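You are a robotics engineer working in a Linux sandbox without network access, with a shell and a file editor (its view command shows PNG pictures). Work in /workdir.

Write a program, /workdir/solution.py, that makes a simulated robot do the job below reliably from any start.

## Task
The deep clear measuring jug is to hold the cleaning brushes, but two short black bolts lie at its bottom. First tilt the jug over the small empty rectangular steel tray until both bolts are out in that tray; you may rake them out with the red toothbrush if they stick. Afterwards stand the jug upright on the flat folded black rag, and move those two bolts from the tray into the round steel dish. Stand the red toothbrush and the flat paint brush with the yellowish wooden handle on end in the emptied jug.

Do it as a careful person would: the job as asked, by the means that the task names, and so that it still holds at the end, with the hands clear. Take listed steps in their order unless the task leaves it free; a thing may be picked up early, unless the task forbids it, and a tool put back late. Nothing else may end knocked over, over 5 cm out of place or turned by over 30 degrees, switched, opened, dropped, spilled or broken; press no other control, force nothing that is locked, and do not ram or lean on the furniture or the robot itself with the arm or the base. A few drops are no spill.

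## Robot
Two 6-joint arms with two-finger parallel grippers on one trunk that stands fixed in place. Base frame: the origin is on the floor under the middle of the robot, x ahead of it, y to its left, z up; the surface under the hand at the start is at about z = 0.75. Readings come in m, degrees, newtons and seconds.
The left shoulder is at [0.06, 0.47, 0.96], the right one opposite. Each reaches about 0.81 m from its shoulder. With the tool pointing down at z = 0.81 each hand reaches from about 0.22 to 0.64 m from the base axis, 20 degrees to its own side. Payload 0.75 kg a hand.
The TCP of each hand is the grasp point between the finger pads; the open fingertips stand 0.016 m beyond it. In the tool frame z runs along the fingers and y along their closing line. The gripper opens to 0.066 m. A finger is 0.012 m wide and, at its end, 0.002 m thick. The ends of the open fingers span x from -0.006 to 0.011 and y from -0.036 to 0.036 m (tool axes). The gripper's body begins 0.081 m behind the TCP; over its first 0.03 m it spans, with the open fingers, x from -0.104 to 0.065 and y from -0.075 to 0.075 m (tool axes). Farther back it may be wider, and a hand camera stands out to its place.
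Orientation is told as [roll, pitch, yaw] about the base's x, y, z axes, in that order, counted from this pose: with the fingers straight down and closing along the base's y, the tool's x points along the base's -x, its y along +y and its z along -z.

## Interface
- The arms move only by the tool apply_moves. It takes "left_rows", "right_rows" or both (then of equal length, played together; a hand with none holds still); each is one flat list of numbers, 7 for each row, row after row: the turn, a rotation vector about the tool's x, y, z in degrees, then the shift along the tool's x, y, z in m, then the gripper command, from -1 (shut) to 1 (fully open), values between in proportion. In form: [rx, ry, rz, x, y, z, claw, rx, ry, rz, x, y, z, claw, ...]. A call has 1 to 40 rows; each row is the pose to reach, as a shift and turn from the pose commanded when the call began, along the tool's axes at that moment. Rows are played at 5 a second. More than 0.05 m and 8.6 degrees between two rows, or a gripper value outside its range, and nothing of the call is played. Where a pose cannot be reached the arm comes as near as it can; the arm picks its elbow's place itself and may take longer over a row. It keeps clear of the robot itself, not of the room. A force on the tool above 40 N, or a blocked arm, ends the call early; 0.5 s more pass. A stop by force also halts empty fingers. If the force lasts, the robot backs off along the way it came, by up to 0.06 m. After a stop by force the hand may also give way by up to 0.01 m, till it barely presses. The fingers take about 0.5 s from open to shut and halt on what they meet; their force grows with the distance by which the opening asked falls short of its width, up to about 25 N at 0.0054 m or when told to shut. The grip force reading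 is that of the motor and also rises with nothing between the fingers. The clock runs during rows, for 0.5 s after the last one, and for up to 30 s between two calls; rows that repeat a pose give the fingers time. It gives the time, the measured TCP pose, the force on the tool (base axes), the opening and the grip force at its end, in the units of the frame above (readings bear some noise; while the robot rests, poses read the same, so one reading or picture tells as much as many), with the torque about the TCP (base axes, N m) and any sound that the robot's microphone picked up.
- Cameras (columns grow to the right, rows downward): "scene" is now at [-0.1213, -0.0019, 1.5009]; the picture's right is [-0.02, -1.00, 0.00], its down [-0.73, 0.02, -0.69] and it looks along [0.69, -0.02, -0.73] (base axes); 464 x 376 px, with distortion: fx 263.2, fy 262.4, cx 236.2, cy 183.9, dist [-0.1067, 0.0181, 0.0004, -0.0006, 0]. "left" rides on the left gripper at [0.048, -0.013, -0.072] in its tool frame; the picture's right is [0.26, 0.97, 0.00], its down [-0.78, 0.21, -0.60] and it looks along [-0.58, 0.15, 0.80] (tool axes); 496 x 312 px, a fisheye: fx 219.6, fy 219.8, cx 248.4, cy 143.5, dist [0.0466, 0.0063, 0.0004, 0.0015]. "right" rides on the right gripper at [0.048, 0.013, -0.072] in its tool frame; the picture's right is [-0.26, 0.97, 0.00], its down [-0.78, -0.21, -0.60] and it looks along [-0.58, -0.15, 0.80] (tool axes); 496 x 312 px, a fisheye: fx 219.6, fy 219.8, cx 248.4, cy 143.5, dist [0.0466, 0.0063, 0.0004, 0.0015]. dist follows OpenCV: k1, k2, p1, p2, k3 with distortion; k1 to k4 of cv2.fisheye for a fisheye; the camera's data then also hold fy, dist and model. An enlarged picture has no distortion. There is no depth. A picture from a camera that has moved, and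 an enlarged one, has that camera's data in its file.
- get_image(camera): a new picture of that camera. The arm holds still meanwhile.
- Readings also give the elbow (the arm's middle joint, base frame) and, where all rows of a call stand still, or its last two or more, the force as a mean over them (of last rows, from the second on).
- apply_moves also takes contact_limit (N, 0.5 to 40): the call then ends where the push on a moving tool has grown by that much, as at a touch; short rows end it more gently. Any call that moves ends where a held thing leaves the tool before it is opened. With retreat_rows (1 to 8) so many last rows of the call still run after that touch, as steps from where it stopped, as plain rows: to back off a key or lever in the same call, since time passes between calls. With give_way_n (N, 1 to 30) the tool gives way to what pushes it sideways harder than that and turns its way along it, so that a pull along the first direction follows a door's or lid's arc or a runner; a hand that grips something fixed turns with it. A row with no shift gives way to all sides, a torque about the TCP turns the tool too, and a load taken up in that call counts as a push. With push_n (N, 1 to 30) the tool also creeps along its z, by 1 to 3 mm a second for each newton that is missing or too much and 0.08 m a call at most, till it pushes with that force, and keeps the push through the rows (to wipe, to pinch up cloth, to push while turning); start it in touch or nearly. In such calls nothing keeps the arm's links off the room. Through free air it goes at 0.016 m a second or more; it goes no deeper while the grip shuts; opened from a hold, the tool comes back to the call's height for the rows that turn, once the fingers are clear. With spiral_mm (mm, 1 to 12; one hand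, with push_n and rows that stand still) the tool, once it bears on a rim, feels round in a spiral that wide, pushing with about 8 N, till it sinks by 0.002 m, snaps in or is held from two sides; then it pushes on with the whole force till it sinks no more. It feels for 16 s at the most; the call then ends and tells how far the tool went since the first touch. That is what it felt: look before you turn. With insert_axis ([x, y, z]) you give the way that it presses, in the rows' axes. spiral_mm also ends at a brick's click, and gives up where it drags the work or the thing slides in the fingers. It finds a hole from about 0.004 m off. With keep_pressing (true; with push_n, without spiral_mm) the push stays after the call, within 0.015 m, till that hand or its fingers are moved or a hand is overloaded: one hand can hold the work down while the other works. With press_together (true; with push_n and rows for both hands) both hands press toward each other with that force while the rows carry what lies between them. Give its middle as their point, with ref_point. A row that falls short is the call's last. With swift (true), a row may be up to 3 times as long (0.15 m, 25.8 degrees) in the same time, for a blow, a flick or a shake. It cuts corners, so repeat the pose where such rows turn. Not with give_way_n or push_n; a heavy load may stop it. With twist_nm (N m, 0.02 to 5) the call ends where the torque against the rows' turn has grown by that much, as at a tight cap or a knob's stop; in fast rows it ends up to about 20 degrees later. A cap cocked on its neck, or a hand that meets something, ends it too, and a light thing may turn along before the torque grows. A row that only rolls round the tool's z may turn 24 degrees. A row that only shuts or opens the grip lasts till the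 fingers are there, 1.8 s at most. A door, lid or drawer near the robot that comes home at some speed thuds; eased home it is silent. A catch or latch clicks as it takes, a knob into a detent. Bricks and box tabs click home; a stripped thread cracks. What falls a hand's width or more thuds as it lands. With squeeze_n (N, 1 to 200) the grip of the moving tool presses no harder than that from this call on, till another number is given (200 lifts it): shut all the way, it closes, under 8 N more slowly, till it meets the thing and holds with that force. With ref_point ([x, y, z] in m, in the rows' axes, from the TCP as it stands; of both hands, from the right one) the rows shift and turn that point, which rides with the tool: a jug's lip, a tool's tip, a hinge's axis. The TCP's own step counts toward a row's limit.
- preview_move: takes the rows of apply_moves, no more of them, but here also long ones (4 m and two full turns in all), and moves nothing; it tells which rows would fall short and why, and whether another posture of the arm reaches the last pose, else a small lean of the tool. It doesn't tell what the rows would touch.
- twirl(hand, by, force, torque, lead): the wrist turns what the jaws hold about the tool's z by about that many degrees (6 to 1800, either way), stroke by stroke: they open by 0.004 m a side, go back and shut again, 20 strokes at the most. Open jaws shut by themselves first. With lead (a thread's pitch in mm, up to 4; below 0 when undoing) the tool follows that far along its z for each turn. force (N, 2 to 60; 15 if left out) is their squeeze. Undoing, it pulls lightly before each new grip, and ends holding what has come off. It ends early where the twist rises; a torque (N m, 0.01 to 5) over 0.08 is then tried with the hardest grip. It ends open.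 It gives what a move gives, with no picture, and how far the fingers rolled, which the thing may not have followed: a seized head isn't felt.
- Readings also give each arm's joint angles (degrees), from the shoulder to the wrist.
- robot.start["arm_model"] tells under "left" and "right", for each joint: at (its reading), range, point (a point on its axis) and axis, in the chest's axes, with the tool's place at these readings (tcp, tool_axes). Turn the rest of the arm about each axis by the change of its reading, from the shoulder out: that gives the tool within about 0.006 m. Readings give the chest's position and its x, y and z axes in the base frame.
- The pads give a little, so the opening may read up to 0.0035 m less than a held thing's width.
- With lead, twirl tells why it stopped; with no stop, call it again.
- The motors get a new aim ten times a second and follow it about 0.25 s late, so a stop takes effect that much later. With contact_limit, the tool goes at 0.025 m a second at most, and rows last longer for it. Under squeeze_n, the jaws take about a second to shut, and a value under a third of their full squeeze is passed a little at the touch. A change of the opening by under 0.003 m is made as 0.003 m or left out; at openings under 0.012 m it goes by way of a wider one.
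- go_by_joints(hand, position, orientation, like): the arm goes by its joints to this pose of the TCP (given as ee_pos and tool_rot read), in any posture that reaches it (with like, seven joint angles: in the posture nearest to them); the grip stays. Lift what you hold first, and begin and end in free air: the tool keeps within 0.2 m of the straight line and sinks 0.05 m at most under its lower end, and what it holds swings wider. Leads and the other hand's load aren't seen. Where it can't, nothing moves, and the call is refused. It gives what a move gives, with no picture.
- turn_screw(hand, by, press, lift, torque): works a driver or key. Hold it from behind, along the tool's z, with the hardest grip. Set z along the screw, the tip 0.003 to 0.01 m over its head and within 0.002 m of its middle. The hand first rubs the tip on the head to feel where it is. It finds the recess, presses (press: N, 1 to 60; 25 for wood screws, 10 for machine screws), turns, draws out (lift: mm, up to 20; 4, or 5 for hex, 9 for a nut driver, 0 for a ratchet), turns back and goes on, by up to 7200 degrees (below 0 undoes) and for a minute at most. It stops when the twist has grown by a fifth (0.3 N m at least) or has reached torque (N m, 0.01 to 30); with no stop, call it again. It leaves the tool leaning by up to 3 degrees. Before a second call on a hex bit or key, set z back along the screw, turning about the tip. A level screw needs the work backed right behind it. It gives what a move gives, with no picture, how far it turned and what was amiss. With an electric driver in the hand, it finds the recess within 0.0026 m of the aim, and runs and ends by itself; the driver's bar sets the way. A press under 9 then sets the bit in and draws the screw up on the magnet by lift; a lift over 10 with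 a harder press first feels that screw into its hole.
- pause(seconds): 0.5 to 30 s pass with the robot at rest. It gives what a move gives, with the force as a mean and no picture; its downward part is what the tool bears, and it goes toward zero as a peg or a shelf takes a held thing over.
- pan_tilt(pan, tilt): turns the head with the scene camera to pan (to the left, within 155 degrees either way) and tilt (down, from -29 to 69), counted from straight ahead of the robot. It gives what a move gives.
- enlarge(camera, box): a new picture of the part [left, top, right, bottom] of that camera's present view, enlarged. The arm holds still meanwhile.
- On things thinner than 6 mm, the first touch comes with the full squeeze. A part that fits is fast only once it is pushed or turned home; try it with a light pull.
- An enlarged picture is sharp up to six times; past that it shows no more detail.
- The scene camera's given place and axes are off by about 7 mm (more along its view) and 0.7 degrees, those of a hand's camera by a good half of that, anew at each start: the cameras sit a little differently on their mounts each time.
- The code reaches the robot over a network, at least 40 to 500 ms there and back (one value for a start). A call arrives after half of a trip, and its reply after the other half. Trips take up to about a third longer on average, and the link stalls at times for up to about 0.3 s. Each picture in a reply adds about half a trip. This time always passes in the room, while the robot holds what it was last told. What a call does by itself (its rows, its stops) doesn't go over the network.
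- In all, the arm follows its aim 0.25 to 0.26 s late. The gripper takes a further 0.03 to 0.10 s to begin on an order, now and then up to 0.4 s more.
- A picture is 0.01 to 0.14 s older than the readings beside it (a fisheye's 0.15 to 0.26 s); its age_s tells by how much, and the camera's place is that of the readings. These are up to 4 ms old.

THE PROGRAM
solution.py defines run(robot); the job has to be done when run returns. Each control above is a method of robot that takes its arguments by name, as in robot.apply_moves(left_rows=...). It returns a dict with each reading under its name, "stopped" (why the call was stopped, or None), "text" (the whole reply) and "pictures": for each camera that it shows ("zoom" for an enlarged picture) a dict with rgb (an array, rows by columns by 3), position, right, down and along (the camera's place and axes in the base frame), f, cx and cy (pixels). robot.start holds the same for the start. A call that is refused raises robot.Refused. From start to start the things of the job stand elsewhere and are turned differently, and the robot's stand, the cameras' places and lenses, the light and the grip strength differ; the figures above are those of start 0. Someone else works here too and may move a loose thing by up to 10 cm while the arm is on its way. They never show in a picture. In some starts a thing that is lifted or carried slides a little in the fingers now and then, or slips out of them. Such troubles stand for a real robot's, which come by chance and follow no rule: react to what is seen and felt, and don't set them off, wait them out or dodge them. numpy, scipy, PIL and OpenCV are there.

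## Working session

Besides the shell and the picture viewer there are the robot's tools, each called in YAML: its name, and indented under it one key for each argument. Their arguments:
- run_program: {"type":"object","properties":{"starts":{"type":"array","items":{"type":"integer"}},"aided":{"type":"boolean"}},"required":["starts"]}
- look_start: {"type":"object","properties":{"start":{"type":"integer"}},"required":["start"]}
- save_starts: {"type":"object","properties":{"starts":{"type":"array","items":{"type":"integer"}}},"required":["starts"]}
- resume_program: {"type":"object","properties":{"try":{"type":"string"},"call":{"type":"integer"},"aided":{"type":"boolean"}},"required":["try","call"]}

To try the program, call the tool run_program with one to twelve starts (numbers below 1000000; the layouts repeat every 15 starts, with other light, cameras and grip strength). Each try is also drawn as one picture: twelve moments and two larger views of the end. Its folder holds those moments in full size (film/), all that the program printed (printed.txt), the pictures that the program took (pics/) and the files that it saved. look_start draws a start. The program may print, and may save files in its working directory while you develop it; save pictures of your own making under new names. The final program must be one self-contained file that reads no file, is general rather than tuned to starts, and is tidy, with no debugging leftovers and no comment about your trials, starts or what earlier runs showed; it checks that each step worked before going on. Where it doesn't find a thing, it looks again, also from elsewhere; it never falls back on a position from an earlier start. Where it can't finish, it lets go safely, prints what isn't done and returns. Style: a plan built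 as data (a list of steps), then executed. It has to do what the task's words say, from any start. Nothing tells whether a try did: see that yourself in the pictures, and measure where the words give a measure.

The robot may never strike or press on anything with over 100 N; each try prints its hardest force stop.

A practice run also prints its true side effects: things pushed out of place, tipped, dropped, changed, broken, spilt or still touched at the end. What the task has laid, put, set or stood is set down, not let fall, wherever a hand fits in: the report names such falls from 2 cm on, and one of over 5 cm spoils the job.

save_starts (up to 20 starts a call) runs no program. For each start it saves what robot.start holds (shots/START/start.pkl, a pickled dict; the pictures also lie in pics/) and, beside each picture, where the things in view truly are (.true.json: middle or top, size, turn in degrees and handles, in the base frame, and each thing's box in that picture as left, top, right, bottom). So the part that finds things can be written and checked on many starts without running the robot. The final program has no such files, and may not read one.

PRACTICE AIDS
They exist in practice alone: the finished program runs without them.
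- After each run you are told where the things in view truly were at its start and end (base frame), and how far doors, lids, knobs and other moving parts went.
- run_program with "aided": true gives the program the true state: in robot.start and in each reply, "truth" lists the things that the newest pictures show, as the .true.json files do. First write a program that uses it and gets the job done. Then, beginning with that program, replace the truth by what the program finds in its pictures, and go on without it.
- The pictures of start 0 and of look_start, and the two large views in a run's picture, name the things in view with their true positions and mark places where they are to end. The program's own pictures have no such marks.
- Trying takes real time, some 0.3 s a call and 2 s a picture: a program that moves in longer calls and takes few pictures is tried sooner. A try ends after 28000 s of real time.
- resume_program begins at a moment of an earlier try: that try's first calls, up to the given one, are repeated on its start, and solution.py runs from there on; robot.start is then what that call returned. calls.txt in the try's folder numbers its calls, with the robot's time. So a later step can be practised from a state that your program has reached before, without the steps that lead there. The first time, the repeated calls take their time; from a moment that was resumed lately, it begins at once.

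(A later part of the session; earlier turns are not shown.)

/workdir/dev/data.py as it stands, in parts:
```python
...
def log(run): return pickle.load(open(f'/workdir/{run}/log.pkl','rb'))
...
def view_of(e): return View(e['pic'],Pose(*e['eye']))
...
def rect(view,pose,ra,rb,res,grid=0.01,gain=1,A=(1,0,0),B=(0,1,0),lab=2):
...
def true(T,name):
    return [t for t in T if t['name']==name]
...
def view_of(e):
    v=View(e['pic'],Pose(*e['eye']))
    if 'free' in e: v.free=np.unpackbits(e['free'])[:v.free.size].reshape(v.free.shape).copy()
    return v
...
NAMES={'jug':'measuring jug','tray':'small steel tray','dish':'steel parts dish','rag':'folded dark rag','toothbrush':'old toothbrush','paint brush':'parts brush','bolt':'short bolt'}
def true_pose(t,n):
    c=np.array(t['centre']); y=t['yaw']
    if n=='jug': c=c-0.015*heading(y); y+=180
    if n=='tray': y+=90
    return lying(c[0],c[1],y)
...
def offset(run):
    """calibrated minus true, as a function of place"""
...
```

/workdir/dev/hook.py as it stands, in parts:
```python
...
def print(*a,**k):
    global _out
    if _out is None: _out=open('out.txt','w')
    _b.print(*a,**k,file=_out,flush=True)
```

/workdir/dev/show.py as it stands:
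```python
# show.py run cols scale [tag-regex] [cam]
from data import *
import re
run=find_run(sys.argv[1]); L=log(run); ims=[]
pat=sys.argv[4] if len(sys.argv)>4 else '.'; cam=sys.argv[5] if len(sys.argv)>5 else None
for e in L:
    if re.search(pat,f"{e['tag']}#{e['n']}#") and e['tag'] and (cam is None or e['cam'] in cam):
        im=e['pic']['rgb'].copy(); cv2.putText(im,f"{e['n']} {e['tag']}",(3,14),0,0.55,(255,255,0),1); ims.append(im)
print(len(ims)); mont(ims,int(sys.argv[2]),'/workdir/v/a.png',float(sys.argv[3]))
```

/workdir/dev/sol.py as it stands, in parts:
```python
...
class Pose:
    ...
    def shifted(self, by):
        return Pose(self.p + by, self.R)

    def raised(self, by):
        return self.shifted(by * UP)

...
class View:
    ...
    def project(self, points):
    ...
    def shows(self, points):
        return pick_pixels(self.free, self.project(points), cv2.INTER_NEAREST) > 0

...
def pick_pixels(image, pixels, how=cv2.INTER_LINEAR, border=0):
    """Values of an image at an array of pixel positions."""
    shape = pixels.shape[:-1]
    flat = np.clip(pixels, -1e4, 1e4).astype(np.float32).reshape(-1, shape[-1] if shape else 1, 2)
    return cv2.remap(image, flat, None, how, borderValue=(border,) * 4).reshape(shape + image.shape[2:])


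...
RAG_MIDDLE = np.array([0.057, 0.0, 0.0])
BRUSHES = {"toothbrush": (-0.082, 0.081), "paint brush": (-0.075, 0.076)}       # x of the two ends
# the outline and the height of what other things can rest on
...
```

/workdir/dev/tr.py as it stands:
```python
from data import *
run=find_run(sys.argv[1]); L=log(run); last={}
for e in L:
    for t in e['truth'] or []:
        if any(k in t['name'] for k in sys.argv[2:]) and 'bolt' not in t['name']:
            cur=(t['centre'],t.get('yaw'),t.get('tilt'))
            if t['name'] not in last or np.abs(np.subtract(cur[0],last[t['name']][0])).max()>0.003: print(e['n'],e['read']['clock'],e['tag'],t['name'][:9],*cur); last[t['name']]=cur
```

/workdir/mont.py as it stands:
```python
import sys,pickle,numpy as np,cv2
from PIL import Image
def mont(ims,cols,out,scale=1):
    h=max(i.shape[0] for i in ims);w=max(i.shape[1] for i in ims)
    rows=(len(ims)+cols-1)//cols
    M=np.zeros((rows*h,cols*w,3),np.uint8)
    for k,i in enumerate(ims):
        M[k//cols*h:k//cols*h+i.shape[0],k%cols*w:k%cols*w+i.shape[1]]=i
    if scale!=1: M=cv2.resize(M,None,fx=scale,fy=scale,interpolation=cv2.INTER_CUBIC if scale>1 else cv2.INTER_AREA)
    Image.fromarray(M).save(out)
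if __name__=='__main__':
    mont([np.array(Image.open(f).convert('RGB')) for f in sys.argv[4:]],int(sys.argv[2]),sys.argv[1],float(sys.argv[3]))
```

View /workdir/v/a.png

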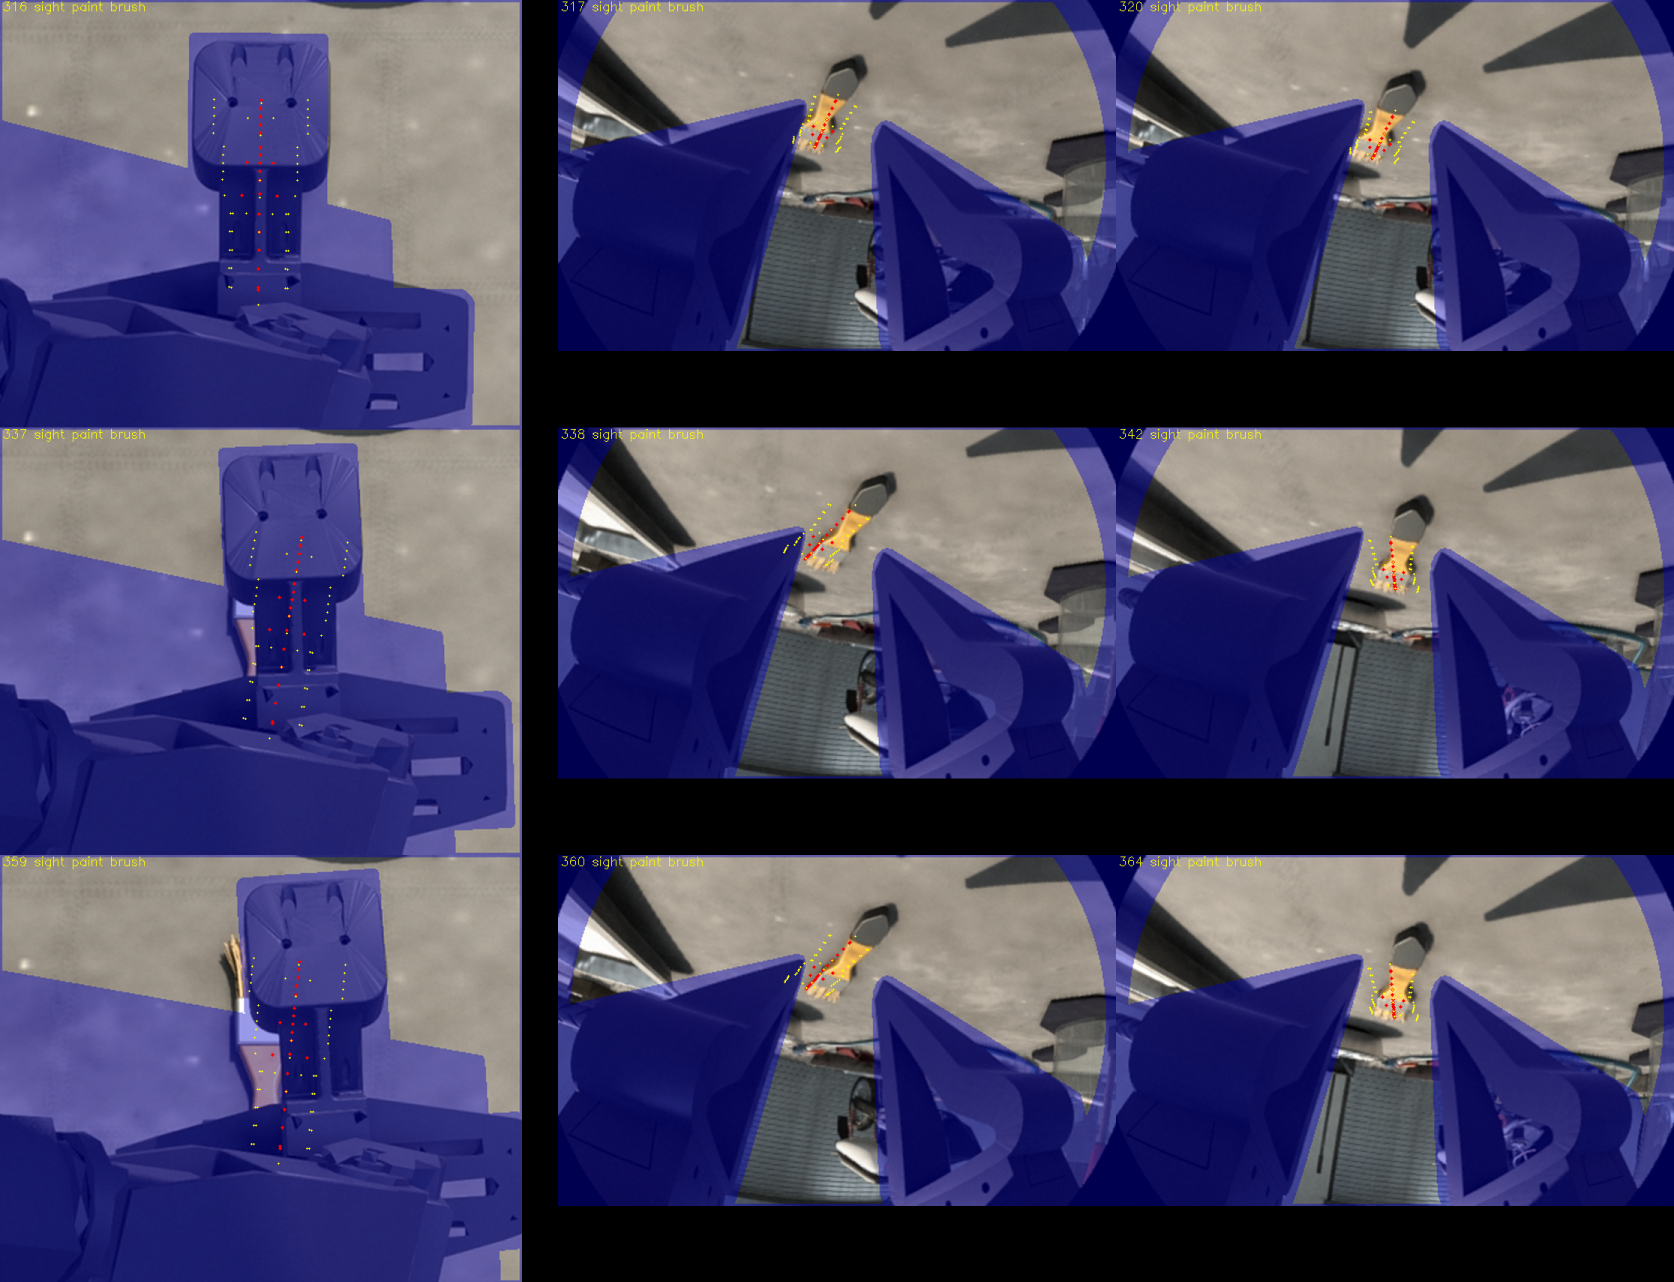

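```bash
cd /workdir/dev && cat > ds.py <<'EOF'
# data set of sightings
from data import *
def sightings(name,runs=None,tag='sight '):
    for run in runs or sorted(r[9:] for r in glob.glob('/workdir/runs/0[12]*') if os.path.exists(r+'/log.pkl') and r[14:17]>='019'):
        L=log(run); off=offset(run); k=0
        while k<len(L):
            e=L[k]; k+=1
            if e['tag']!=tag+name: continue
            es=[e]
            if k<len(L) and L[k]['tag']==e['tag'] and L[k]['cam']!='scene': es.append(L[k]); k+=1
            ts=[t for x in es[::-1] for t in true(x['truth'] or [],NAMES[name])]
            if not ts: continue
            P=true_pose(ts[0],name).shifted(off)
            yield run,es,P,ts[0]
EOF
cat > w1.py <<'EOF'
from ds import *
ims=[]
for run,es,P,t in sightings('paint brush'):
    if t['centre'][2]<0.7: continue
    for e in es:
        v=view_of(e)
        r,g,b=np.moveaxis(np.log(v.rgb.astype(np.float32)+12),-1,0); y=g-b-np.median((g-b)[v.free>0]); rd=r-g-np.median((r-g)[v.free>0]); gr=(r+g+b)/3; gr-=np.median(gr[v.free>0])
        out=[]
        for xs in((-35,0),(50,62),(22,36),(-66,-52)):
            pts=P([[x*1e-3,0,0.007] for x in np.linspace(*xs,8)]); ok=v.shows(pts)
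            out.append([np.median(pick_pixels(c,v.project(pts))[ok]) if ok.any() else np.nan for c in(y,rd,gr)])
        if np.isfinite(out[0][0]): print(run[5:],e['n'],e['cam'][0],*np.round(out,2))
EOF
python3 w1.py | awk 'NR%2==0' | head -70
```

```text
019_start0 236 s [0.21 0.16 0.41] [ 0.18  0.13 -0.19] [0.06 0.02 0.68] [nan nan nan]
019_start0 245 s [0.22 0.13 0.39] [0.18 0.12 0.3 ] [0.06 0.01 0.6 ] [-0.03 -0.02  0.05]
019_start0 249 r [0.58 0.22 0.09] [nan nan nan] [nan nan nan] [-0.04 -0.06 -0.54]
019_start0 272 l [0.55 0.21 0.04] [0.19 0.1  0.18] [ 0.03 -0.01  0.13] [-0.01 -0.04 -0.42]
019_start11 256 s [ 0.73  0.26 -0.19] [ 0.19  0.16 -0.4 ] [ 0.   -0.    0.71] [-0.05 -0.1  -0.79]
019_start11 276 s [0.41 0.2  0.25] [ 0.34  0.21 -0.73] [ 0.   -0.01  0.55] [-0.03 -0.01 -0.01]
019_start11 279 r [0.41 0.19 0.01] [ 0.23  0.14 -0.53] [ 0.01 -0.02  0.38] [-0.02 -0.05 -0.34]
019_start11 297 s [ 0.72  0.26 -0.22] [ 0.26  0.18 -0.89] [-0.   -0.    0.69] [-0.06 -0.08 -0.83]
019_start11 323 l [0.43 0.21 0.18] [0.22 0.14 0.15] [-0.01 -0.01  0.26] [-0.03 -0.01 -0.01]
019_start11 334 l [0.64 0.24 0.08] [0.22 0.14 0.17] [-0.   -0.01  0.07] [-0.04 -0.05 -0.47]
019_start6 332 s [0.14 0.03 0.37] [ 0.31  0.19 -0.79] [ 0.01 -0.01  0.45] [-0.04 -0.02  0.07]
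019_start6 358 l [0.43 0.14 0.13] [0.18 0.09 0.1 ] [-0.01 -0.    0.15] [-0.06 -0.04 -0.31]
019_start7 212 s [0.3  0.16 0.34] [0.2  0.13 0.31] [ 0.   -0.01  0.65] [-0.01 -0.01 -0.02]
020_start0 231 s [0.19 0.14 0.44] [0.17 0.13 0.06] [0.07 0.02 0.66] [-0.02 -0.01  0.21]
020_start0 234 l [0.52 0.2  0.17] [0.2  0.12 0.24] [ 0.02 -0.01  0.25] [-0.01 -0.05 -0.28]
020_start0 237 l [0.53 0.2  0.16] [0.17 0.09 0.24] [ 0.02 -0.    0.16] [-0.01 -0.04 -0.27]
020_start10 261 s [0.18 0.11 0.44] [ 0.21  0.13 -0.32] [-0.02 -0.02  0.69] [ 0.   -0.01  0.25]
020_start10 264 s [0.18 0.11 0.44] [ 0.21  0.12 -0.28] [-0.02 -0.02  0.69] [-0.01 -0.01  0.26]
020_start12 263 s [0.24 0.16 0.42] [ 0.22  0.09 -0.29] [-0.01 -0.03  0.84] [0.   0.   0.13]
020_start12 267 l [0.59 0.24 0.08] [ 0.18  0.09 -0.31] [ 0.01 -0.03  0.17] [-0.02 -0.06 -0.42]
020_start12 270 l [0.56 0.23 0.11] [ 0.17  0.08 -0.16] [ 0.01 -0.02  0.2 ] [-0.02 -0.03 -0.33]
020_start13 235 s [0.17 0.11 0.44] [ 0.22  0.1  -0.43] [ 0.03 -0.01  0.63] [-0.01 -0.01  0.25]
020_start13 238 s [0.17 0.11 0.44] [ 0.2   0.1  -0.42] [ 0.02 -0.01  0.64] [-0.   -0.    0.25]
020_start13 262 s [0.3  0.11 0.27] [ 0.22  0.13 -0.23] [ 0.02 -0.01  0.45] [nan nan nan]
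020_start13 265 s [0.3  0.12 0.24] [ 0.22  0.14 -0.28] [ 0.02 -0.01  0.44] [nan nan nan]
020_start14 230 s [0.32 0.19 0.24] [0.19 0.13 0.34] [ 0.01 -0.01  0.65] [-0.04 -0.04 -0.1 ]
020_start14 233 l [0.54 0.14 0.08] [0.2  0.1  0.21] [ 0.01 -0.01  0.16] [-0.04 -0.05 -0.3 ]
020_start14 236 l [0.53 0.19 0.11] [0.19 0.12 0.24] [ 0.01 -0.01  0.2 ] [-0.04 -0.04 -0.26]
020_start2 228 s [0.17 0.11 0.45] [ 0.19  0.13 -0.79] [0.03 0.01 0.65] [-0.03 -0.01  0.24]
020_start2 231 s [0.17 0.12 0.44] [ 0.18  0.13 -0.75] [0.02 0.   0.63] [-0.03 -0.01  0.25]
020_start4 287 s [0.3  0.16 0.35] [0.2  0.13 0.23] [-0.07 -0.05  0.66] [ 0.   -0.01  0.06]
020_start4 290 r [0.59 0.21 0.17] [0.26 0.17 0.1 ] [-0.01 -0.01  0.08] [-0.08 -0.07 -0.5 ]
020_start4 293 r [0.59 0.22 0.26] [0.26 0.17 0.21] [-0.01 -0.    0.13] [-0.07 -0.07 -0.51]
020_start4 320 l [0.49 0.18 0.16] [0.19 0.11 0.04] [-0.   -0.    0.18] [-0.02 -0.04 -0.4 ]
020_start4 338 l [0.57 0.2  0.09] [0.17 0.12 0.1 ] [-0.   -0.01  0.1 ] [-0.02 -0.04 -0.47]
020_start4 357 s [0.38 0.15 0.19] [ 0.23  0.15 -0.12] [-0.07 -0.04  0.48] [-0.   -0.01 -0.1 ]
020_start4 364 l [0.5  0.18 0.14] [0.16 0.11 0.06] [ 0.01 -0.    0.16] [-0.02 -0.03 -0.36]
020_start4 382 l [0.64 0.23 0.06] [ 0.27  0.16 -0.23] [-0.01 -0.02  0.04] [-0.03 -0.06 -0.52]
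020_start4 401 s [0.37 0.13 0.21] [0.19 0.12 0.1 ] [-0.07 -0.04  0.48] [-0.   -0.01 -0.08]
020_start4 408 l [0.54 0.18 0.13] [0.16 0.11 0.08] [ 0.01 -0.01  0.1 ] [-0.02 -0.04 -0.41]
020_start5 288 s [0.31 0.11 0.52] [0.25 0.14 0.28] [-0.05 -0.08  0.77] [-0.06 -0.08 -0.99]
020_start5 292 s [ 0.68  0.27 -0.39] [ 0.23  0.14 -0.01] [-0.05 -0.08  0.73] [-0.05 -0.08 -1.  ]
020_start5 315 l [0.54 0.2  0.13] [0.21 0.12 0.06] [-0.   -0.01  0.14] [-0.02 -0.04 -0.34]
020_start5 326 s [0.4  0.06 0.16] [ 0.28  0.16 -0.16] [-0.07 -0.09  0.41] [-0.02 -0.02 -0.12]
020_start5 332 l [0.61 0.22 0.08] [0.2  0.13 0.02] [ 0.01 -0.01  0.05] [-0.03 -0.06 -0.52]
020_start5 349 l [0.61 0.22 0.06] [ 0.21  0.13 -0.04] [ 0.01 -0.01  0.05] [-0.03 -0.05 -0.52]
020_start8 234 s [0.21 0.13 0.48] [0.18 0.12 0.12] [ 0.   -0.03  0.77] [0.01 0.   0.3 ]
020_start8 238 r [0.65 0.25 0.2 ] [nan nan nan] [nan nan nan] [-0.07 -0.1  -0.56]
020_start8 241 r [0.66 0.25 0.26] [nan nan nan] [nan nan nan] [-0.07 -0.11 -0.58]
020_start8 258 s [0.21 0.11 0.48] [0.18 0.1  0.42] [ 0.01 -0.03  0.71] [-0.09 -0.14 -1.01]
020_start8 261 s [0.2  0.1  0.48] [0.18 0.1  0.42] [ 0.   -0.03  0.67] [-0.08 -0.15 -1.02]
020_start8 270 s [0.21 0.13 0.48] [0.19 0.11 0.36] [ 0.01 -0.03  0.77] [0.01 0.   0.28]
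020_start8 273 r [0.45 0.19 0.41] [0.22 0.15 0.25] [-0.01 -0.03  0.77] [-0.08 -0.08 -0.33]
020_start8 276 r [0.44 0.19 0.41] [0.21 0.14 0.27] [-0.01 -0.03  0.77] [-0.08 -0.1  -0.33]
020_start8 286 s [0.2  0.11 0.49] [0.17 0.1  0.48] [ 0.01 -0.03  0.72] [-0.1  -0.12 -0.98]
020_start8 289 s [0.21 0.09 0.48] [0.18 0.1  0.42] [ 0.01 -0.03  0.67] [-0.1  -0.14 -1.02]
020_start8 298 s [0.21 0.13 0.48] [0.19 0.11 0.36] [ 0.01 -0.04  0.77] [0.01 0.   0.29]
020_start8 301 r [0.46 0.19 0.31] [0.25 0.16 0.02] [ 0.   -0.03  0.6 ] [-0.07 -0.1  -0.4 ]
020_start8 304 r [0.45 0.2  0.39] [0.22 0.14 0.24] [-0.01 -0.05  0.76] [-0.08 -0.1  -0.35]
020_start9 227 s [0.26 0.15 0.36] [0.2  0.13 0.14] [ 0.02 -0.02  0.63] [-0.02 -0.01  0.04]
020_start9 230 s [0.26 0.15 0.36] [0.2  0.14 0.14] [ 0.02 -0.02  0.64] [-0.02 -0.01  0.03]
```

```bash
cd /workdir/dev && cat > w2.py <<'EOF'
from ds import *
ims=[]
for name in('paint brush','toothbrush'):
  n=0
  for run,es,P,t in sightings(name,['runs/020_start4','runs/020_start5','runs/020_start8']):
    for e in es:
        if (name[0]=='p' and (run[-1],e['n']) in [('4',287),('4',293),('8',276),('4',342)]) or (name[0]=='t' and run[-1]=='5' and n<4):
            v=view_of(e); n+=1
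            im=rect(v,P.raised(0.006),(-0.095,0.095),(-0.022,0.022),0.00022,0.01,lab=1); cv2.putText(im,f"{run[-1]} {e['n']} {e['cam']}",(20,190),0,0.5,(255,255,0)); ims.append(im)
mont(ims,2,'/workdir/v/a.png',1.0)
EOF
python3 w2.py; cd ..; awk '/> sight toothbrush/{f=1} f' runs/020_start5/out.txt | grep "search toothbrush\|While\|^>" | head -50 | cut -c1-120| tr '\n' ';'; cd dev; python3 tr.py 020_start5 tooth
```

```text
> sight toothbrush;   search toothbrush 1 (0.302,0.040,0.750 yaw -3 tilt 0) 0.88;> fetch toothbrush;> take toothbrush;> sight toothbrush;   search toothbrush 2 (0.296,0.029,0.750 yaw -14 tilt 0) 0.95;While trying to stand the toothbrush in the jug: the toothbrush has moved.;> recover;> let_go;> take_stock;   search toothbrush 1 (0.301,0.040,0.750 yaw -2 tilt 0) 0.86;> sight toothbrush;   search toothbrush 1 (0.300,0.040,0.750 yaw -3 tilt 0) 0.88;> fetch toothbrush;> take toothbrush;> sight toothbrush;   search toothbrush 2 (0.300,0.028,0.750 yaw -14 tilt 0) 0.97;While trying to stand the toothbrush in the jug: the toothbrush has moved.;> recover;> let_go;> take_stock;   search toothbrush 1 (0.301,0.040,0.750 yaw -2 tilt 0) 0.86;> sight toothbrush;   search toothbrush 1 (0.301,0.040,0.750 yaw -3 tilt 0) 0.88;> fetch toothbrush;> take toothbrush;> sight toothbrush;   search toothbrush 2 (0.302,0.041,0.750 yaw -2 tilt 0) 0.95;> sight toothbrush;   search toothbrush 2 (0.299,0.028,0.750 yaw -14 tilt 0) 0.97;While trying to stand the toothbrush in the jug: the toothbrush has moved.;> recover;> let_go;> take_stock;   search toothbrush 1 (0.300,0.040,0.750 yaw -2 tilt 0) 0.86;> sight toothbrush;   search toothbrush 1 (0.300,0.040,0.750 yaw -3 tilt 0) 0.88;> fetch toothbrush;> take toothbrush;> sight toothbrush;   search toothbrush 2 (0.300,0.040,0.750 yaw 1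 tilt 0) 0.97;> sight toothbrush;   search toothbrush 2 (0.302,0.040,0.750 yaw -3 tilt 0) 0.96;> check_hold;> put;> bring;> check_hold;> take toothbrush;> sight toothbrush;   search toothbrush 2 (0.410,0.056,0.750 yaw -3 tilt 0) 0.93;4 8.3  old tooth [0.295, 0.038, 0.757] 0.0 0
244 583.9 check_hold old tooth [0.295, 0.04, 0.801] -2.0 1
247 588.8 check_hold old tooth [0.403, 0.051, 0.82] 0.0 17
257 609.2 sight toothbrush old tooth [0.405, 0.052, 0.757] -2.0 1
268 621.4 check_hold old tooth [0.406, 0.055, 0.801] -3.0 1
271 627.0 check_hold old tooth [0.264, 0.273, 1.007] 44.0 83
283 643.9 sight jug old tooth [0.261, 0.276, 0.84] 47.0 76
```

View /workdir/v/a.png

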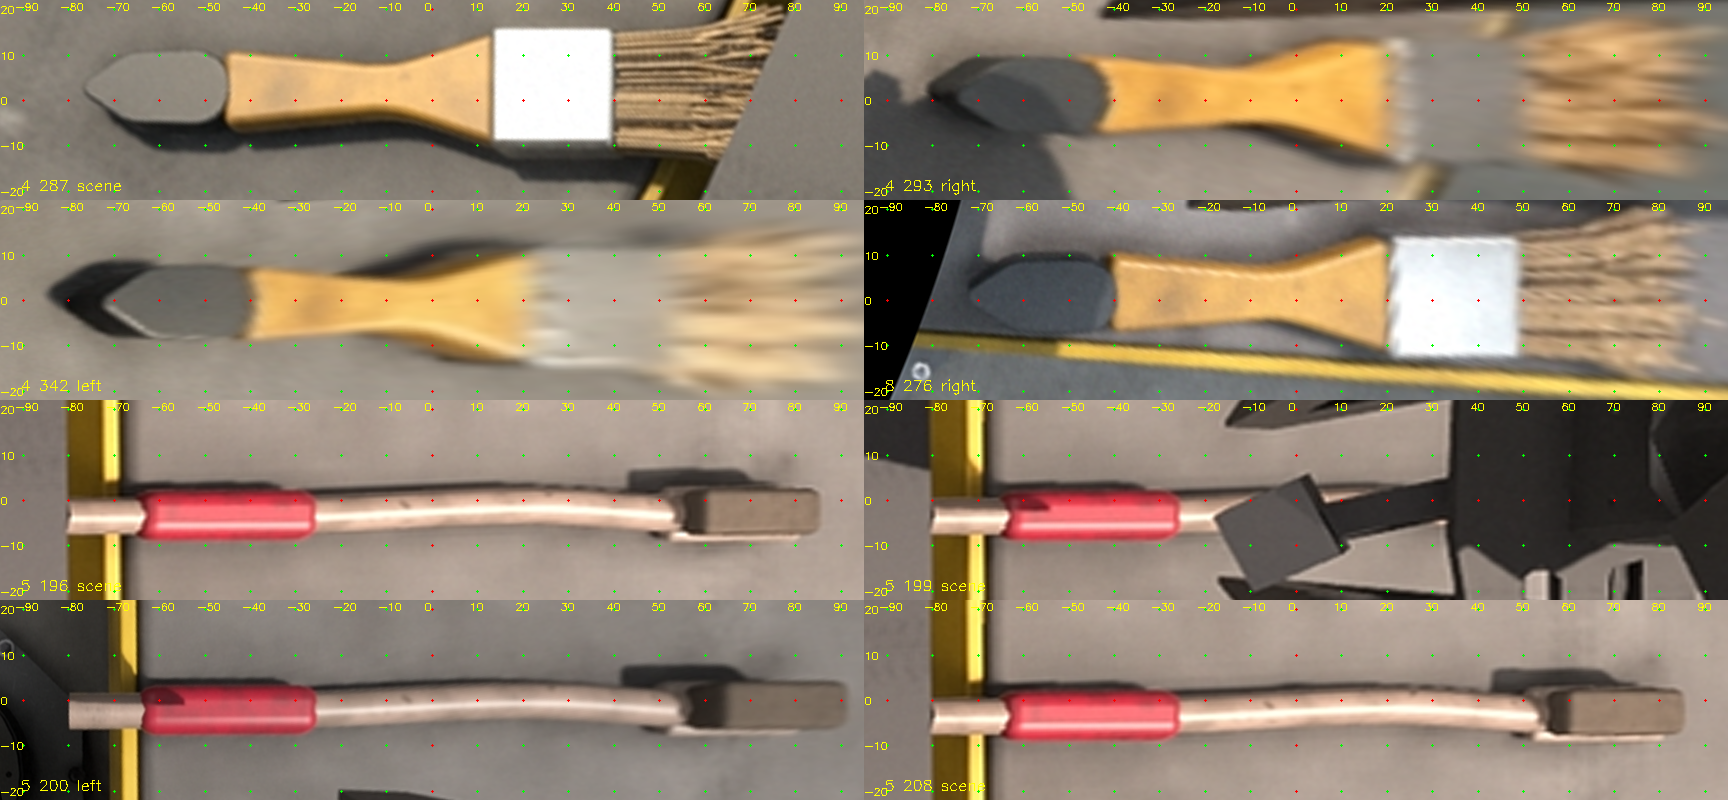

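```bash
cd /workdir && for s in 1 3 12; do echo == $s; grep "search jug\|search rag\|While" runs/020_start$s/out.txt | cut -c1-110 | head -34 | sed 's/   search //; s/,0.750//; s/ tilt 0//' | tr '\n' ';'; done; cd dev; python3 - <<'EOF'
from data import *
ims=[]
for run,pat,n in(('runs/020_start1','sight rag',3),('runs/020_start3','sight rag',3),('runs/020_start12','sight jug',99),('runs/020_start1','sight jug',99)):
    L=log(run); es=[e for e in L if e['tag']==pat]
    if run.endswith('12'): print([(e['n'],e['cam']) for e in es]); es=es[9:13]
    elif pat=='sight jug': es=es[-2:]
    for e in es[:n]:
        v=view_of(e); im=v.rgb.copy(); im[v.free==0]=im[v.free==0]*0.7+np.array([0,0,50]); cv2.putText(im,f"{run[9:]} {e['n']} {e['tag']}",(3,14),0,0.55,(255,255,0),1); ims.append(im)
mont(ims,4,'/workdir/v/a.png',0.8)
EOF
```

```text
== 1
rag 1 (0.343,0.314 yaw -55) 0.95;jug 1 (0.450,0.000 yaw 88) 0.42;jug 2 (0.450,0.000 yaw 89) 0.31;jug 2 (0.450,0.000 yaw 89) 0.27;rag 1 (0.343,0.315 yaw -56) 0.95;jug 1 (0.448,0.001 yaw 60) 0.39;jug 2 (0.449,0.001 yaw 60) 0.45;jug 2 (0.449,0.001 yaw 60) 0.37;rag 2 (0.228,0.255 yaw -56) 0.32;While trying to stand the jug upright on the rag: the rag is no longer seen in its place.;rag 1 (0.342,0.315 yaw -55) 0.95;jug 1 (0.453,0.006 yaw 62) 0.4;rag 1 (0.343,0.317 yaw -55) 0.95;jug 1 (0.452,0.006 yaw 62) 0.41;jug 2 (0.453,0.005 yaw 62) 0.42;jug 2 (0.453,0.005 yaw 62) 0.39;rag 2 (0.230,0.263 yaw -57) 0.34;While trying to stand the jug upright on the rag: the rag is no longer seen in its place.;rag 1 (0.343,0.315 yaw -55) 0.95;jug 1 (0.451,-0.010 yaw 53) 0.3;jug 1 (0.451,-0.010 yaw 53) 0.3;jug 1 (0.451,-0.008 yaw 0) 0.08;jug 1 (0.346,-0.198 yaw -53) 0.11;jug 1 (0.205,0.266 yaw -39) 0.12;jug 1 (0.451,-0.010 yaw 65) 0.1;jug 1 (0.484,-0.219 yaw -48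) 0.11;jug 1 (0.485,-0.220,0.752 yaw -48) 0.12;jug 1 (0.663,0.102 yaw 118) 0.09;While trying to stand the jug upright on the rag: the jug cannot be found.;rag 1 (0.343,0.316 yaw -55) 0.95;jug 1 (0.451,-0.010 yaw 54) 0.28;jug 1 (0.451,-0.010 yaw 54) 0.28;jug 1 (0.451,-0.010 yaw 55) 0.18;jug 1 (0.346,-0.200 yaw -50) 0.12;== 3
rag 1 (0.340,0.343 yaw -61) 0.95;jug 1 (0.449,0.004 yaw 91) 0.57;jug 2 (0.449,0.004 yaw 91) 0.4;jug 2 (0.449,0.004 yaw 91) 0.39;rag 1 (0.339,0.343 yaw -61) 0.94;jug 1 (0.450,0.055 yaw 81) 0.57;jug 2 (0.450,0.055 yaw 78) 0.56;jug 2 (0.449,0.055 yaw 78) 0.62;rag 2 (0.259,0.359 yaw -83) 0.32;While trying to stand the jug upright on the rag: the rag is no longer seen in its place.;rag 1 (0.340,0.343 yaw -61) 0.95;jug 1 (0.449,0.003 yaw 60) 0.53;rag 1 (0.340,0.343 yaw -61) 0.94;jug 1 (0.449,0.003 yaw 61) 0.61;jug 2 (0.449,0.004 yaw 62) 0.58;jug 2 (0.449,0.003 yaw 62) 0.6;rag 2 (0.243,0.296 yaw -85) 0.35;While trying to stand the jug upright on the rag: the rag is no longer seen in its place.;rag 1 (0.340,0.343 yaw -61) 0.95;jug 1 (0.450,0.005 yaw 61) 0.51;rag 1 (0.341,0.345 yaw -61) 0.95;jug 1 (0.450,0.005 yaw 62) 0.59;jug 2 (0.450,0.005 yaw 60) 0.58;jug 2 (0.450,0.005 yaw 62) 0.6;rag 2 (0.243,0.301 yaw -85) 0.32;While trying to stand the jug upright on the rag: the rag is no longer seen in its place.;rag 1 (0.340,0.343 yaw -61) 0.95;jug 1 (0.451,0.006 yaw 61) 0.51;rag 1 (0.339,0.343 yaw -61) 0.94;jug 1 (0.450,0.006 yaw 61) 0.56;jug 2 (0.451,0.006 yaw 61) 0.58;jug 2 (0.451,0.006 yaw 60) 0.61;rag 2 (0.243,0.298 yaw -85) 0.34;While trying to stand the jug upright on the rag: the rag is no longer seen in its place.;== 12
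rag 1 (0.358,0.133 yaw -180) 0.9;jug 1 (0.451,-0.051 yaw 89) 0.53;jug 2 (0.451,-0.051 yaw 89) 0.33;jug 2 (0.451,-0.051 yaw 91) 0.4;rag 1 (0.358,0.132 yaw -179) 0.9;jug 1 (0.453,-0.102 yaw 38) 0.51;jug 2 (0.453,-0.102 yaw 36) 0.39;jug 2 (0.453,-0.102 yaw 36) 0.44;rag 2 (0.359,0.133 yaw 180) 0.69;rag 1 (0.359,0.134 yaw 179) 0.78;jug 1 (0.301,0.134,0.756 yaw 30) 0.52;jug 1 (0.301,0.134,0.756 yaw 30) 0.52;jug 2 (0.303,0.134,0.756 yaw 10) 0.16;While trying to stand the toothbrush in the jug: the jug is no longer seen in its place.;rag 1 (0.359,0.134 yaw 180) 0.77;jug 1 (0.306,0.135 yaw 32) 0.44;jug 1 (0.301,0.134,0.756 yaw 31) 0.47;jug 2 (0.301,0.134,0.756 yaw 30) 0.39;jug 1 (0.301,0.134,0.756 yaw 30) 0.47;jug 2 (0.302,0.134,0.756 yaw -16) 0.3;jug 1 (0.302,0.134,0.756 yaw 31) 0.5;rag 1 (0.359,0.133 yaw 179) 0.74;jug 1 (0.301,0.134,0.756 yaw 31) 0.49;jug 1 (0.301,0.134,0.756 yaw 30) 0.48;jug 1 (0.301,0.134,0.756 yaw 31) 0.49;[(45, 'scene'), (46, 'right'), (48, 'scene'), (49, 'right'), (88, 'scene'), (91, 'scene'), (92, 'right'), (95, 'scene'), (96, 'right'), (116, 'scene'), (215, 'scene'), (216, 'right'), (252, 'scene'), (253, 'right'), (261, 'scene'), (285, 'scene'), (286, 'left'), (295, 'scene'), (302, 'scene'), (309, 'scene'), (311, 'scene')]
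```

View /workdir/v/a.png

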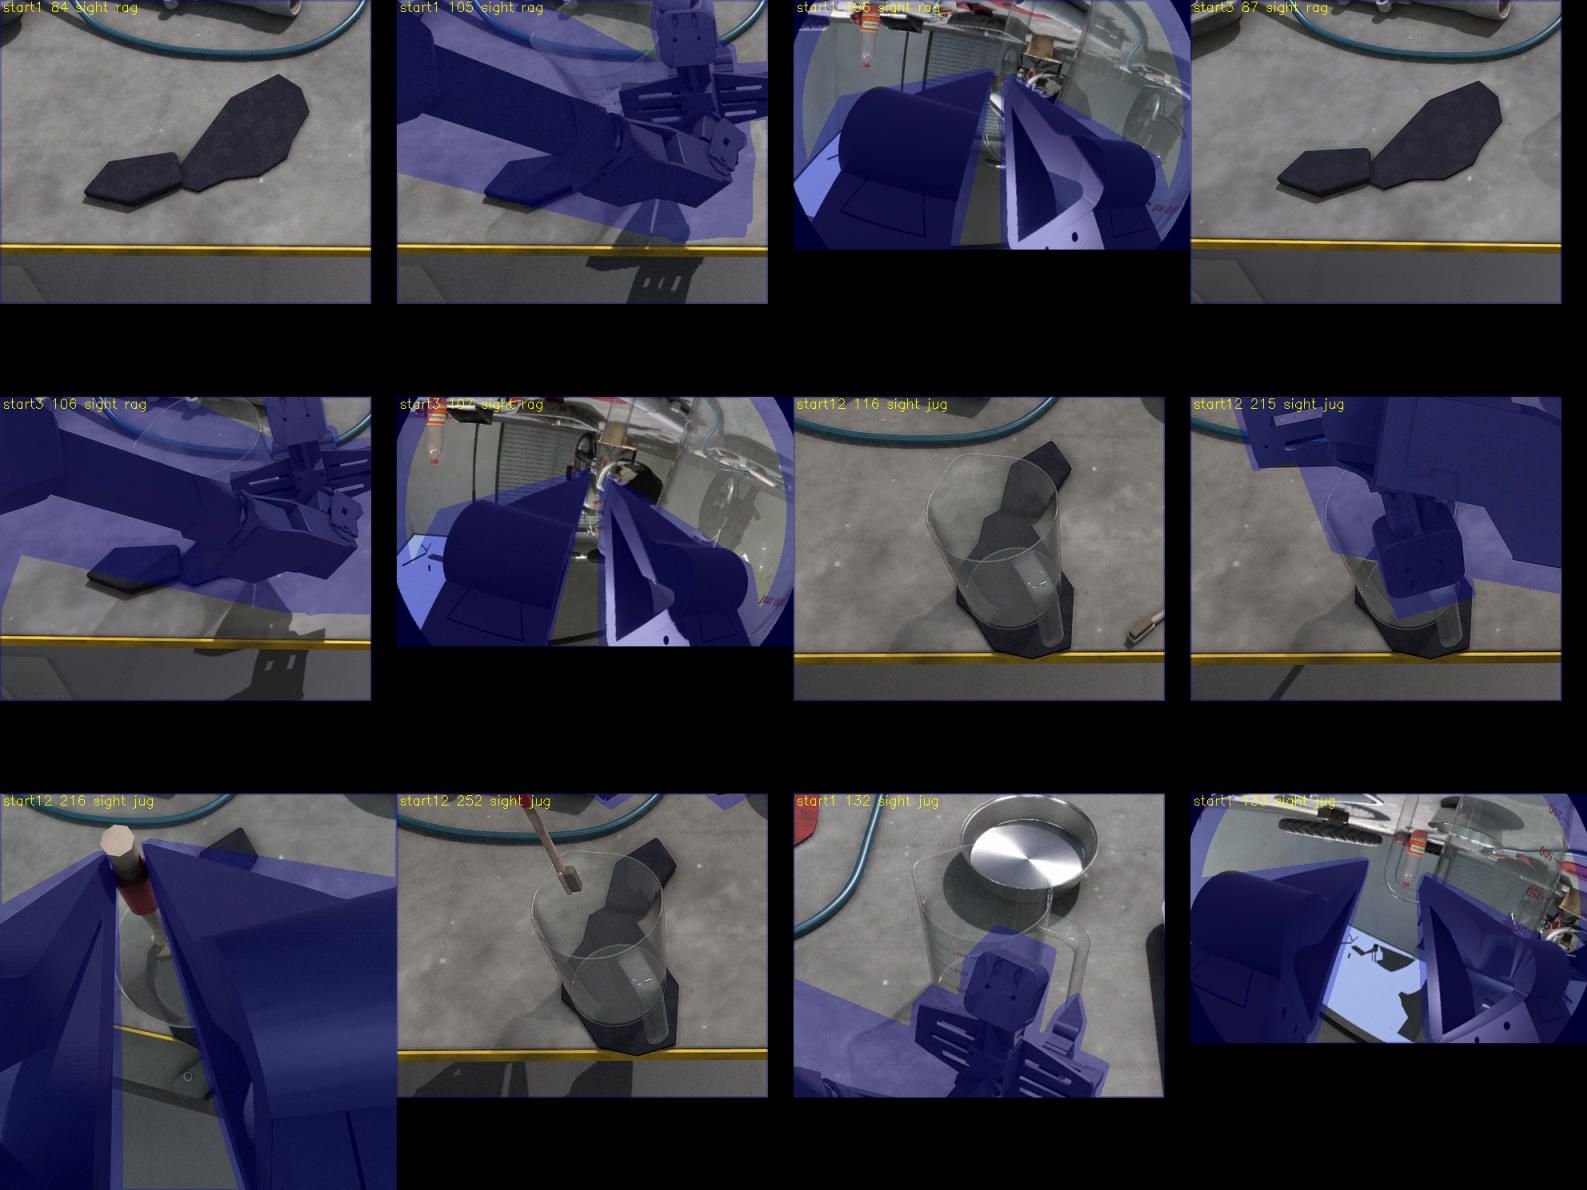

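```bash
cd /workdir && awk '/> sight paint brush/{f=1} f' runs/020_start2/out.txt | grep -v "^   search \(tray\|dish\|rag\|jug\)" | cut -c1-170 | sed -n 1,75p; cd dev; python3 tr.py 020_start2 parts;  python3 show.py 020_start2 4 0.8 'paint brush'
```

```text
> sight paint brush
   search paint brush 1 (0.272,-0.267,0.750 yaw -91 tilt 0) 0.89
> fetch paint brush
> take paint brush
  #227 t=436.8 l n=29 p=[ 0.274 -0.174  0.798] z=[-0.01 -0.73 -0.68] q=[ 69.  55.  65.  41.  21. -64.] w=0.0318 gf=0.2 F=[-6.7, 18.3, 7.1]
> sight paint brush
   search paint brush 2 (0.273,-0.267,0.750 yaw -93 tilt 0) 0.75
  #230 t=439.0 l n=4 p=[ 0.277 -0.177  0.789] z=[-0.04 -0.73 -0.68] q=[ 68.  58.  62.  44.  23. -68.] w=0.0318 gf=0.0 F=[-10.9, 20.6, 7.1]
> sight paint brush
   search paint brush 2 (0.272,-0.267,0.750 yaw -94 tilt 0) 0.68
  #233 t=441.3 l n=4 p=[ 0.278 -0.192  0.776] z=[-0.04 -0.73 -0.68] q=[ 69.  63.  54.  38.  25. -62.] w=0.0318 gf=0.0 F=[-10.4, 24.4, 7.4]
  #234 t=442.4 l n=2 p=[ 0.277 -0.193  0.775] z=[-0.04 -0.73 -0.68] q=[ 69.  63.  54.  38.  25. -62.] w=0.0318 gf=0.1 F=[-10.7, 22.4, 8.3]
  #235 t=443.8 l n=4 p=[ 0.279 -0.206  0.771] z=[-0.04 -0.73 -0.68] q=[ 69.  67.  47.  35.  27. -57.] w=0.0319 gf=0.3 F=[-10.2, 28.0, 11.6]
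  #236 t=445.6 l n=6 p=[ 0.276 -0.205  0.771] z=[-0.05 -0.73 -0.68] q=[ 69.  66.  48.  34.  27. -57.] w=0.0318 gf=0.1 F=[2.9, -6.3, -7.3]
  #237 t=447.0 l n=3 p=[ 0.275 -0.205  0.771] z=[-0.04 -0.73 -0.69] q=[ 70.  66.  48.  33.  27. -56.] w=0.0154 gf=33.2 F=[8.8, -17.7, -4.0]
  #238 t=449.2 l n=7 p=[ 0.268 -0.193  0.771] z=[-0.05 -0.72 -0.69] q=[ 70.  63.  55.  38.  24. -61.] w=0.0154 gf=33.1 F=[12.0, -26.6, -4.8]
  #239 t=451.0 l n=6 p=[ 0.267 -0.193  0.816] z=[-0.05 -0.72 -0.69] q=[ 70.  58.  56.  32.  28. -54.] w=0.0154 gf=33.1 F=[9.1, -18.4, -10.5]
> check_hold
   seat score 0.83 was 0.61 each [np.float64(0.86), np.float64(0.15)]
   seat change mm [1.4 0.4 0.3] deg [-2.4  1.1 -0.9]
> put jug
> bring jug
  #242 t=454.4 l n=31 p=[ 0.265 -0.191  0.947] z=[-0.05 -0.71 -0.7 ] q=[ 70.  48.  49.  20.  42. -39.] w=0.0 gf=26.1 F=[6.2, -15.3, 3.6] heard: thud, thud stopped in row 
While trying to stand the paint brush in the jug: the left arm was stopped: stopped in row 6 (left hand): the held thing left the tool; the commanded pose is now the meas
> recover
> let_go
  #243 t=455.8 l n=3 p=[ 0.265 -0.19   0.947] z=[-0.05 -0.71 -0.7 ] q=[ 70.  48.  49.  20.  42. -39.] w=0.032 gf=0.1 F=[-4.0, 10.9, -2.4]
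  #244 t=458.3 l n=9 p=[ 0.266 -0.158  0.996] z=[-0.05 -0.73 -0.68] q=[ 68.  37.  60.  22.  42. -42.] w=0.032 gf=0.1 F=[10.6, -28.2, 2.8]
  #245 t=463.9 l n=25 p=[0.257 0.633 1.097] z=[ 0.01 -0.02 -1.  ] q=[-40. -20. 104.  -5.  95.  -8.] w=0.032 gf=0.0 F=[-7.3, -7.6, -11.1]
> take_stock
   search paint brush 1 (0.218,-0.160,0.750 yaw -91 tilt 0) 0.41
> seek paint brush
   search paint brush 1 (0.228,0.114,0.750 yaw 78 tilt 0) 0.45
> peek
  #252 t=474.9 l n=3 p=[0.257 0.634 1.098] z=[ 0.01 -0.03 -1.  ] q=[-40. -20. 104.  -5.  95.  -8.] w=0.066 gf=0.1 F=[-4.1, -5.0, -3.6]
  #253 t=483.2 l n=38 p=[ 0.303 -0.11   0.975] z=[ 0.46 -0.49 -0.74] q=[  75.   32.   70.  -33.   40. -151.] w=0.066 gf=0.0 F=[-4.7, 21.7, -1.4]
   search paint brush 1 (0.226,-0.278,0.750 yaw 79 tilt 0) 0.36
> peek
  #255 t=492.1 l n=38 p=[0.26  0.633 1.096] z=[ 0.01 -0.03 -1.  ] q=[-40. -20. 104.  -6.  95.  -8.] w=0.066 gf=0.1 F=[-7.8, -7.9, -10.1]
  #256 t=498.0 r n=26 p=[ 0.307 -0.355  0.951] z=[ 0.46 -0.45 -0.76] q=[ 51. -10. 132. -40.  69. -72.] w=0.066 gf=0.0 F=[-5.2, -7.1, 1.3]
   search paint brush 1 (0.193,-0.204,0.750 yaw 128 tilt 0) 0.42
> peek
  #258 t=504.5 r n=26 p=[ 0.26  -0.629  1.098] z=[-0.  0. -1.] q=[-38. -18. 102.   4.  96.  -1.] w=0.066 gf=0.1 F=[-7.5, 6.9, -10.1]
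  #259 t=508.2 l n=15 p=[0.298 0.19  0.967] z=[ 0.05 -0.67 -0.74] q=[ 36. -10. 131.  44.  40.  82.] w=0.066 gf=0.1 F=[-7.1, 8.4, 0.4]
   search paint brush 1 (0.215,0.149,0.750 yaw -60 tilt 0) 0.44
> peek
  #261 t=512.4 l n=15 p=[0.259 0.635 1.095] z=[ 0.01 -0.03 -1.  ] q=[-40. -20. 104.  -5.  94.  -8.] w=0.066 gf=0.0 F=[-7.6, -8.0, -10.0]
  #262 t=516.5 r n=17 p=[ 0.548 -0.093  0.947] z=[ 0.15  0.63 -0.76] q=[ 28.  38.  63.  40.  55. 108.] w=0.066 gf=0.0 F=[-21.3, -12.9, -1.3]
   search paint brush 1 (0.669,0.049,0.750 yaw -119 tilt 0) 0.2
> peek
  #264 t=519.6 r n=9 p=[ 0.552 -0.34   0.951] z=[ 0.16  0.63 -0.76] q=[ 0. 25. 84. 47. 65. 78.] w=0.066 gf=0.0 F=[6.1, 0.1, 5.3]
   search paint brush 1 (0.409,-0.498,0.750 yaw 174 tilt 0) 0.3
> peek
  #266 t=523.7 r n=14 p=[ 0.26  -0.629  1.095] z=[-0.    0.01 -1.  ] q=[-38. -18. 102.   4.  96.  -1.] w=0.066 gf=0.1 F=[1.0, 0.8, -8.4]
  #267 t=527.5 l n=16 p=[0.549 0.191 0.965] z=[ 0.27 -0.62 -0.74] q=[22. 23. 87. 35. 44. 99.] w=0.066 gf=0.1 F=[-16.0, 7.6, -0.5]
   search paint brush 1 (0.490,0.167,0.750 yaw -104 tilt 0) 0.53
< take_stock cpu 12
< recover cpu 12
  #269 t=532.2 l n=17 p=[0.259 0.633 1.097] z=[ 0.01 -0.03 -1.  ] q=[-40. -20. 104.  -5.  95.  -7.] w=0.066 gf=0.1 F=[-7.9, -8.1, -11.7]
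> sight paint brush
   search paint brush 1 (0.496,0.220,0.750 yaw -151 tilt 0) 0.35
While trying to stand the paint brush in the jug: the paint brush is no longer seen in its place.
> recover
> let_go
> take_stock
   search paint brush 1 (0.497,0.222,0.750 yaw -151 tilt 0) 0.34
> seek paint brush
   search paint brush 1 (0.228,0.114,0.750 yaw 78 tilt 0) 0.47
> sight paint brush
   search paint brush 1 (0.229,0.110,0.750 yaw 82 tilt 0) 0.46
> fetch paint brush
While trying to stand the paint brush in the jug: no hand can take the paint brush where it has to go.
> recover
> let_go
> take_stock
4 7.5  steel par [0.713, -0.179, 0.771] -47.0 0
4 7.5  parts bru [0.28, -0.257, 0.754] -90.0 1
240 451.0 check_hold parts bru [0.269, -0.246, 0.799] -93.0 0
246 463.9 recover parts bru [0.21, -0.386, 0.004] 28.0 179
9
```

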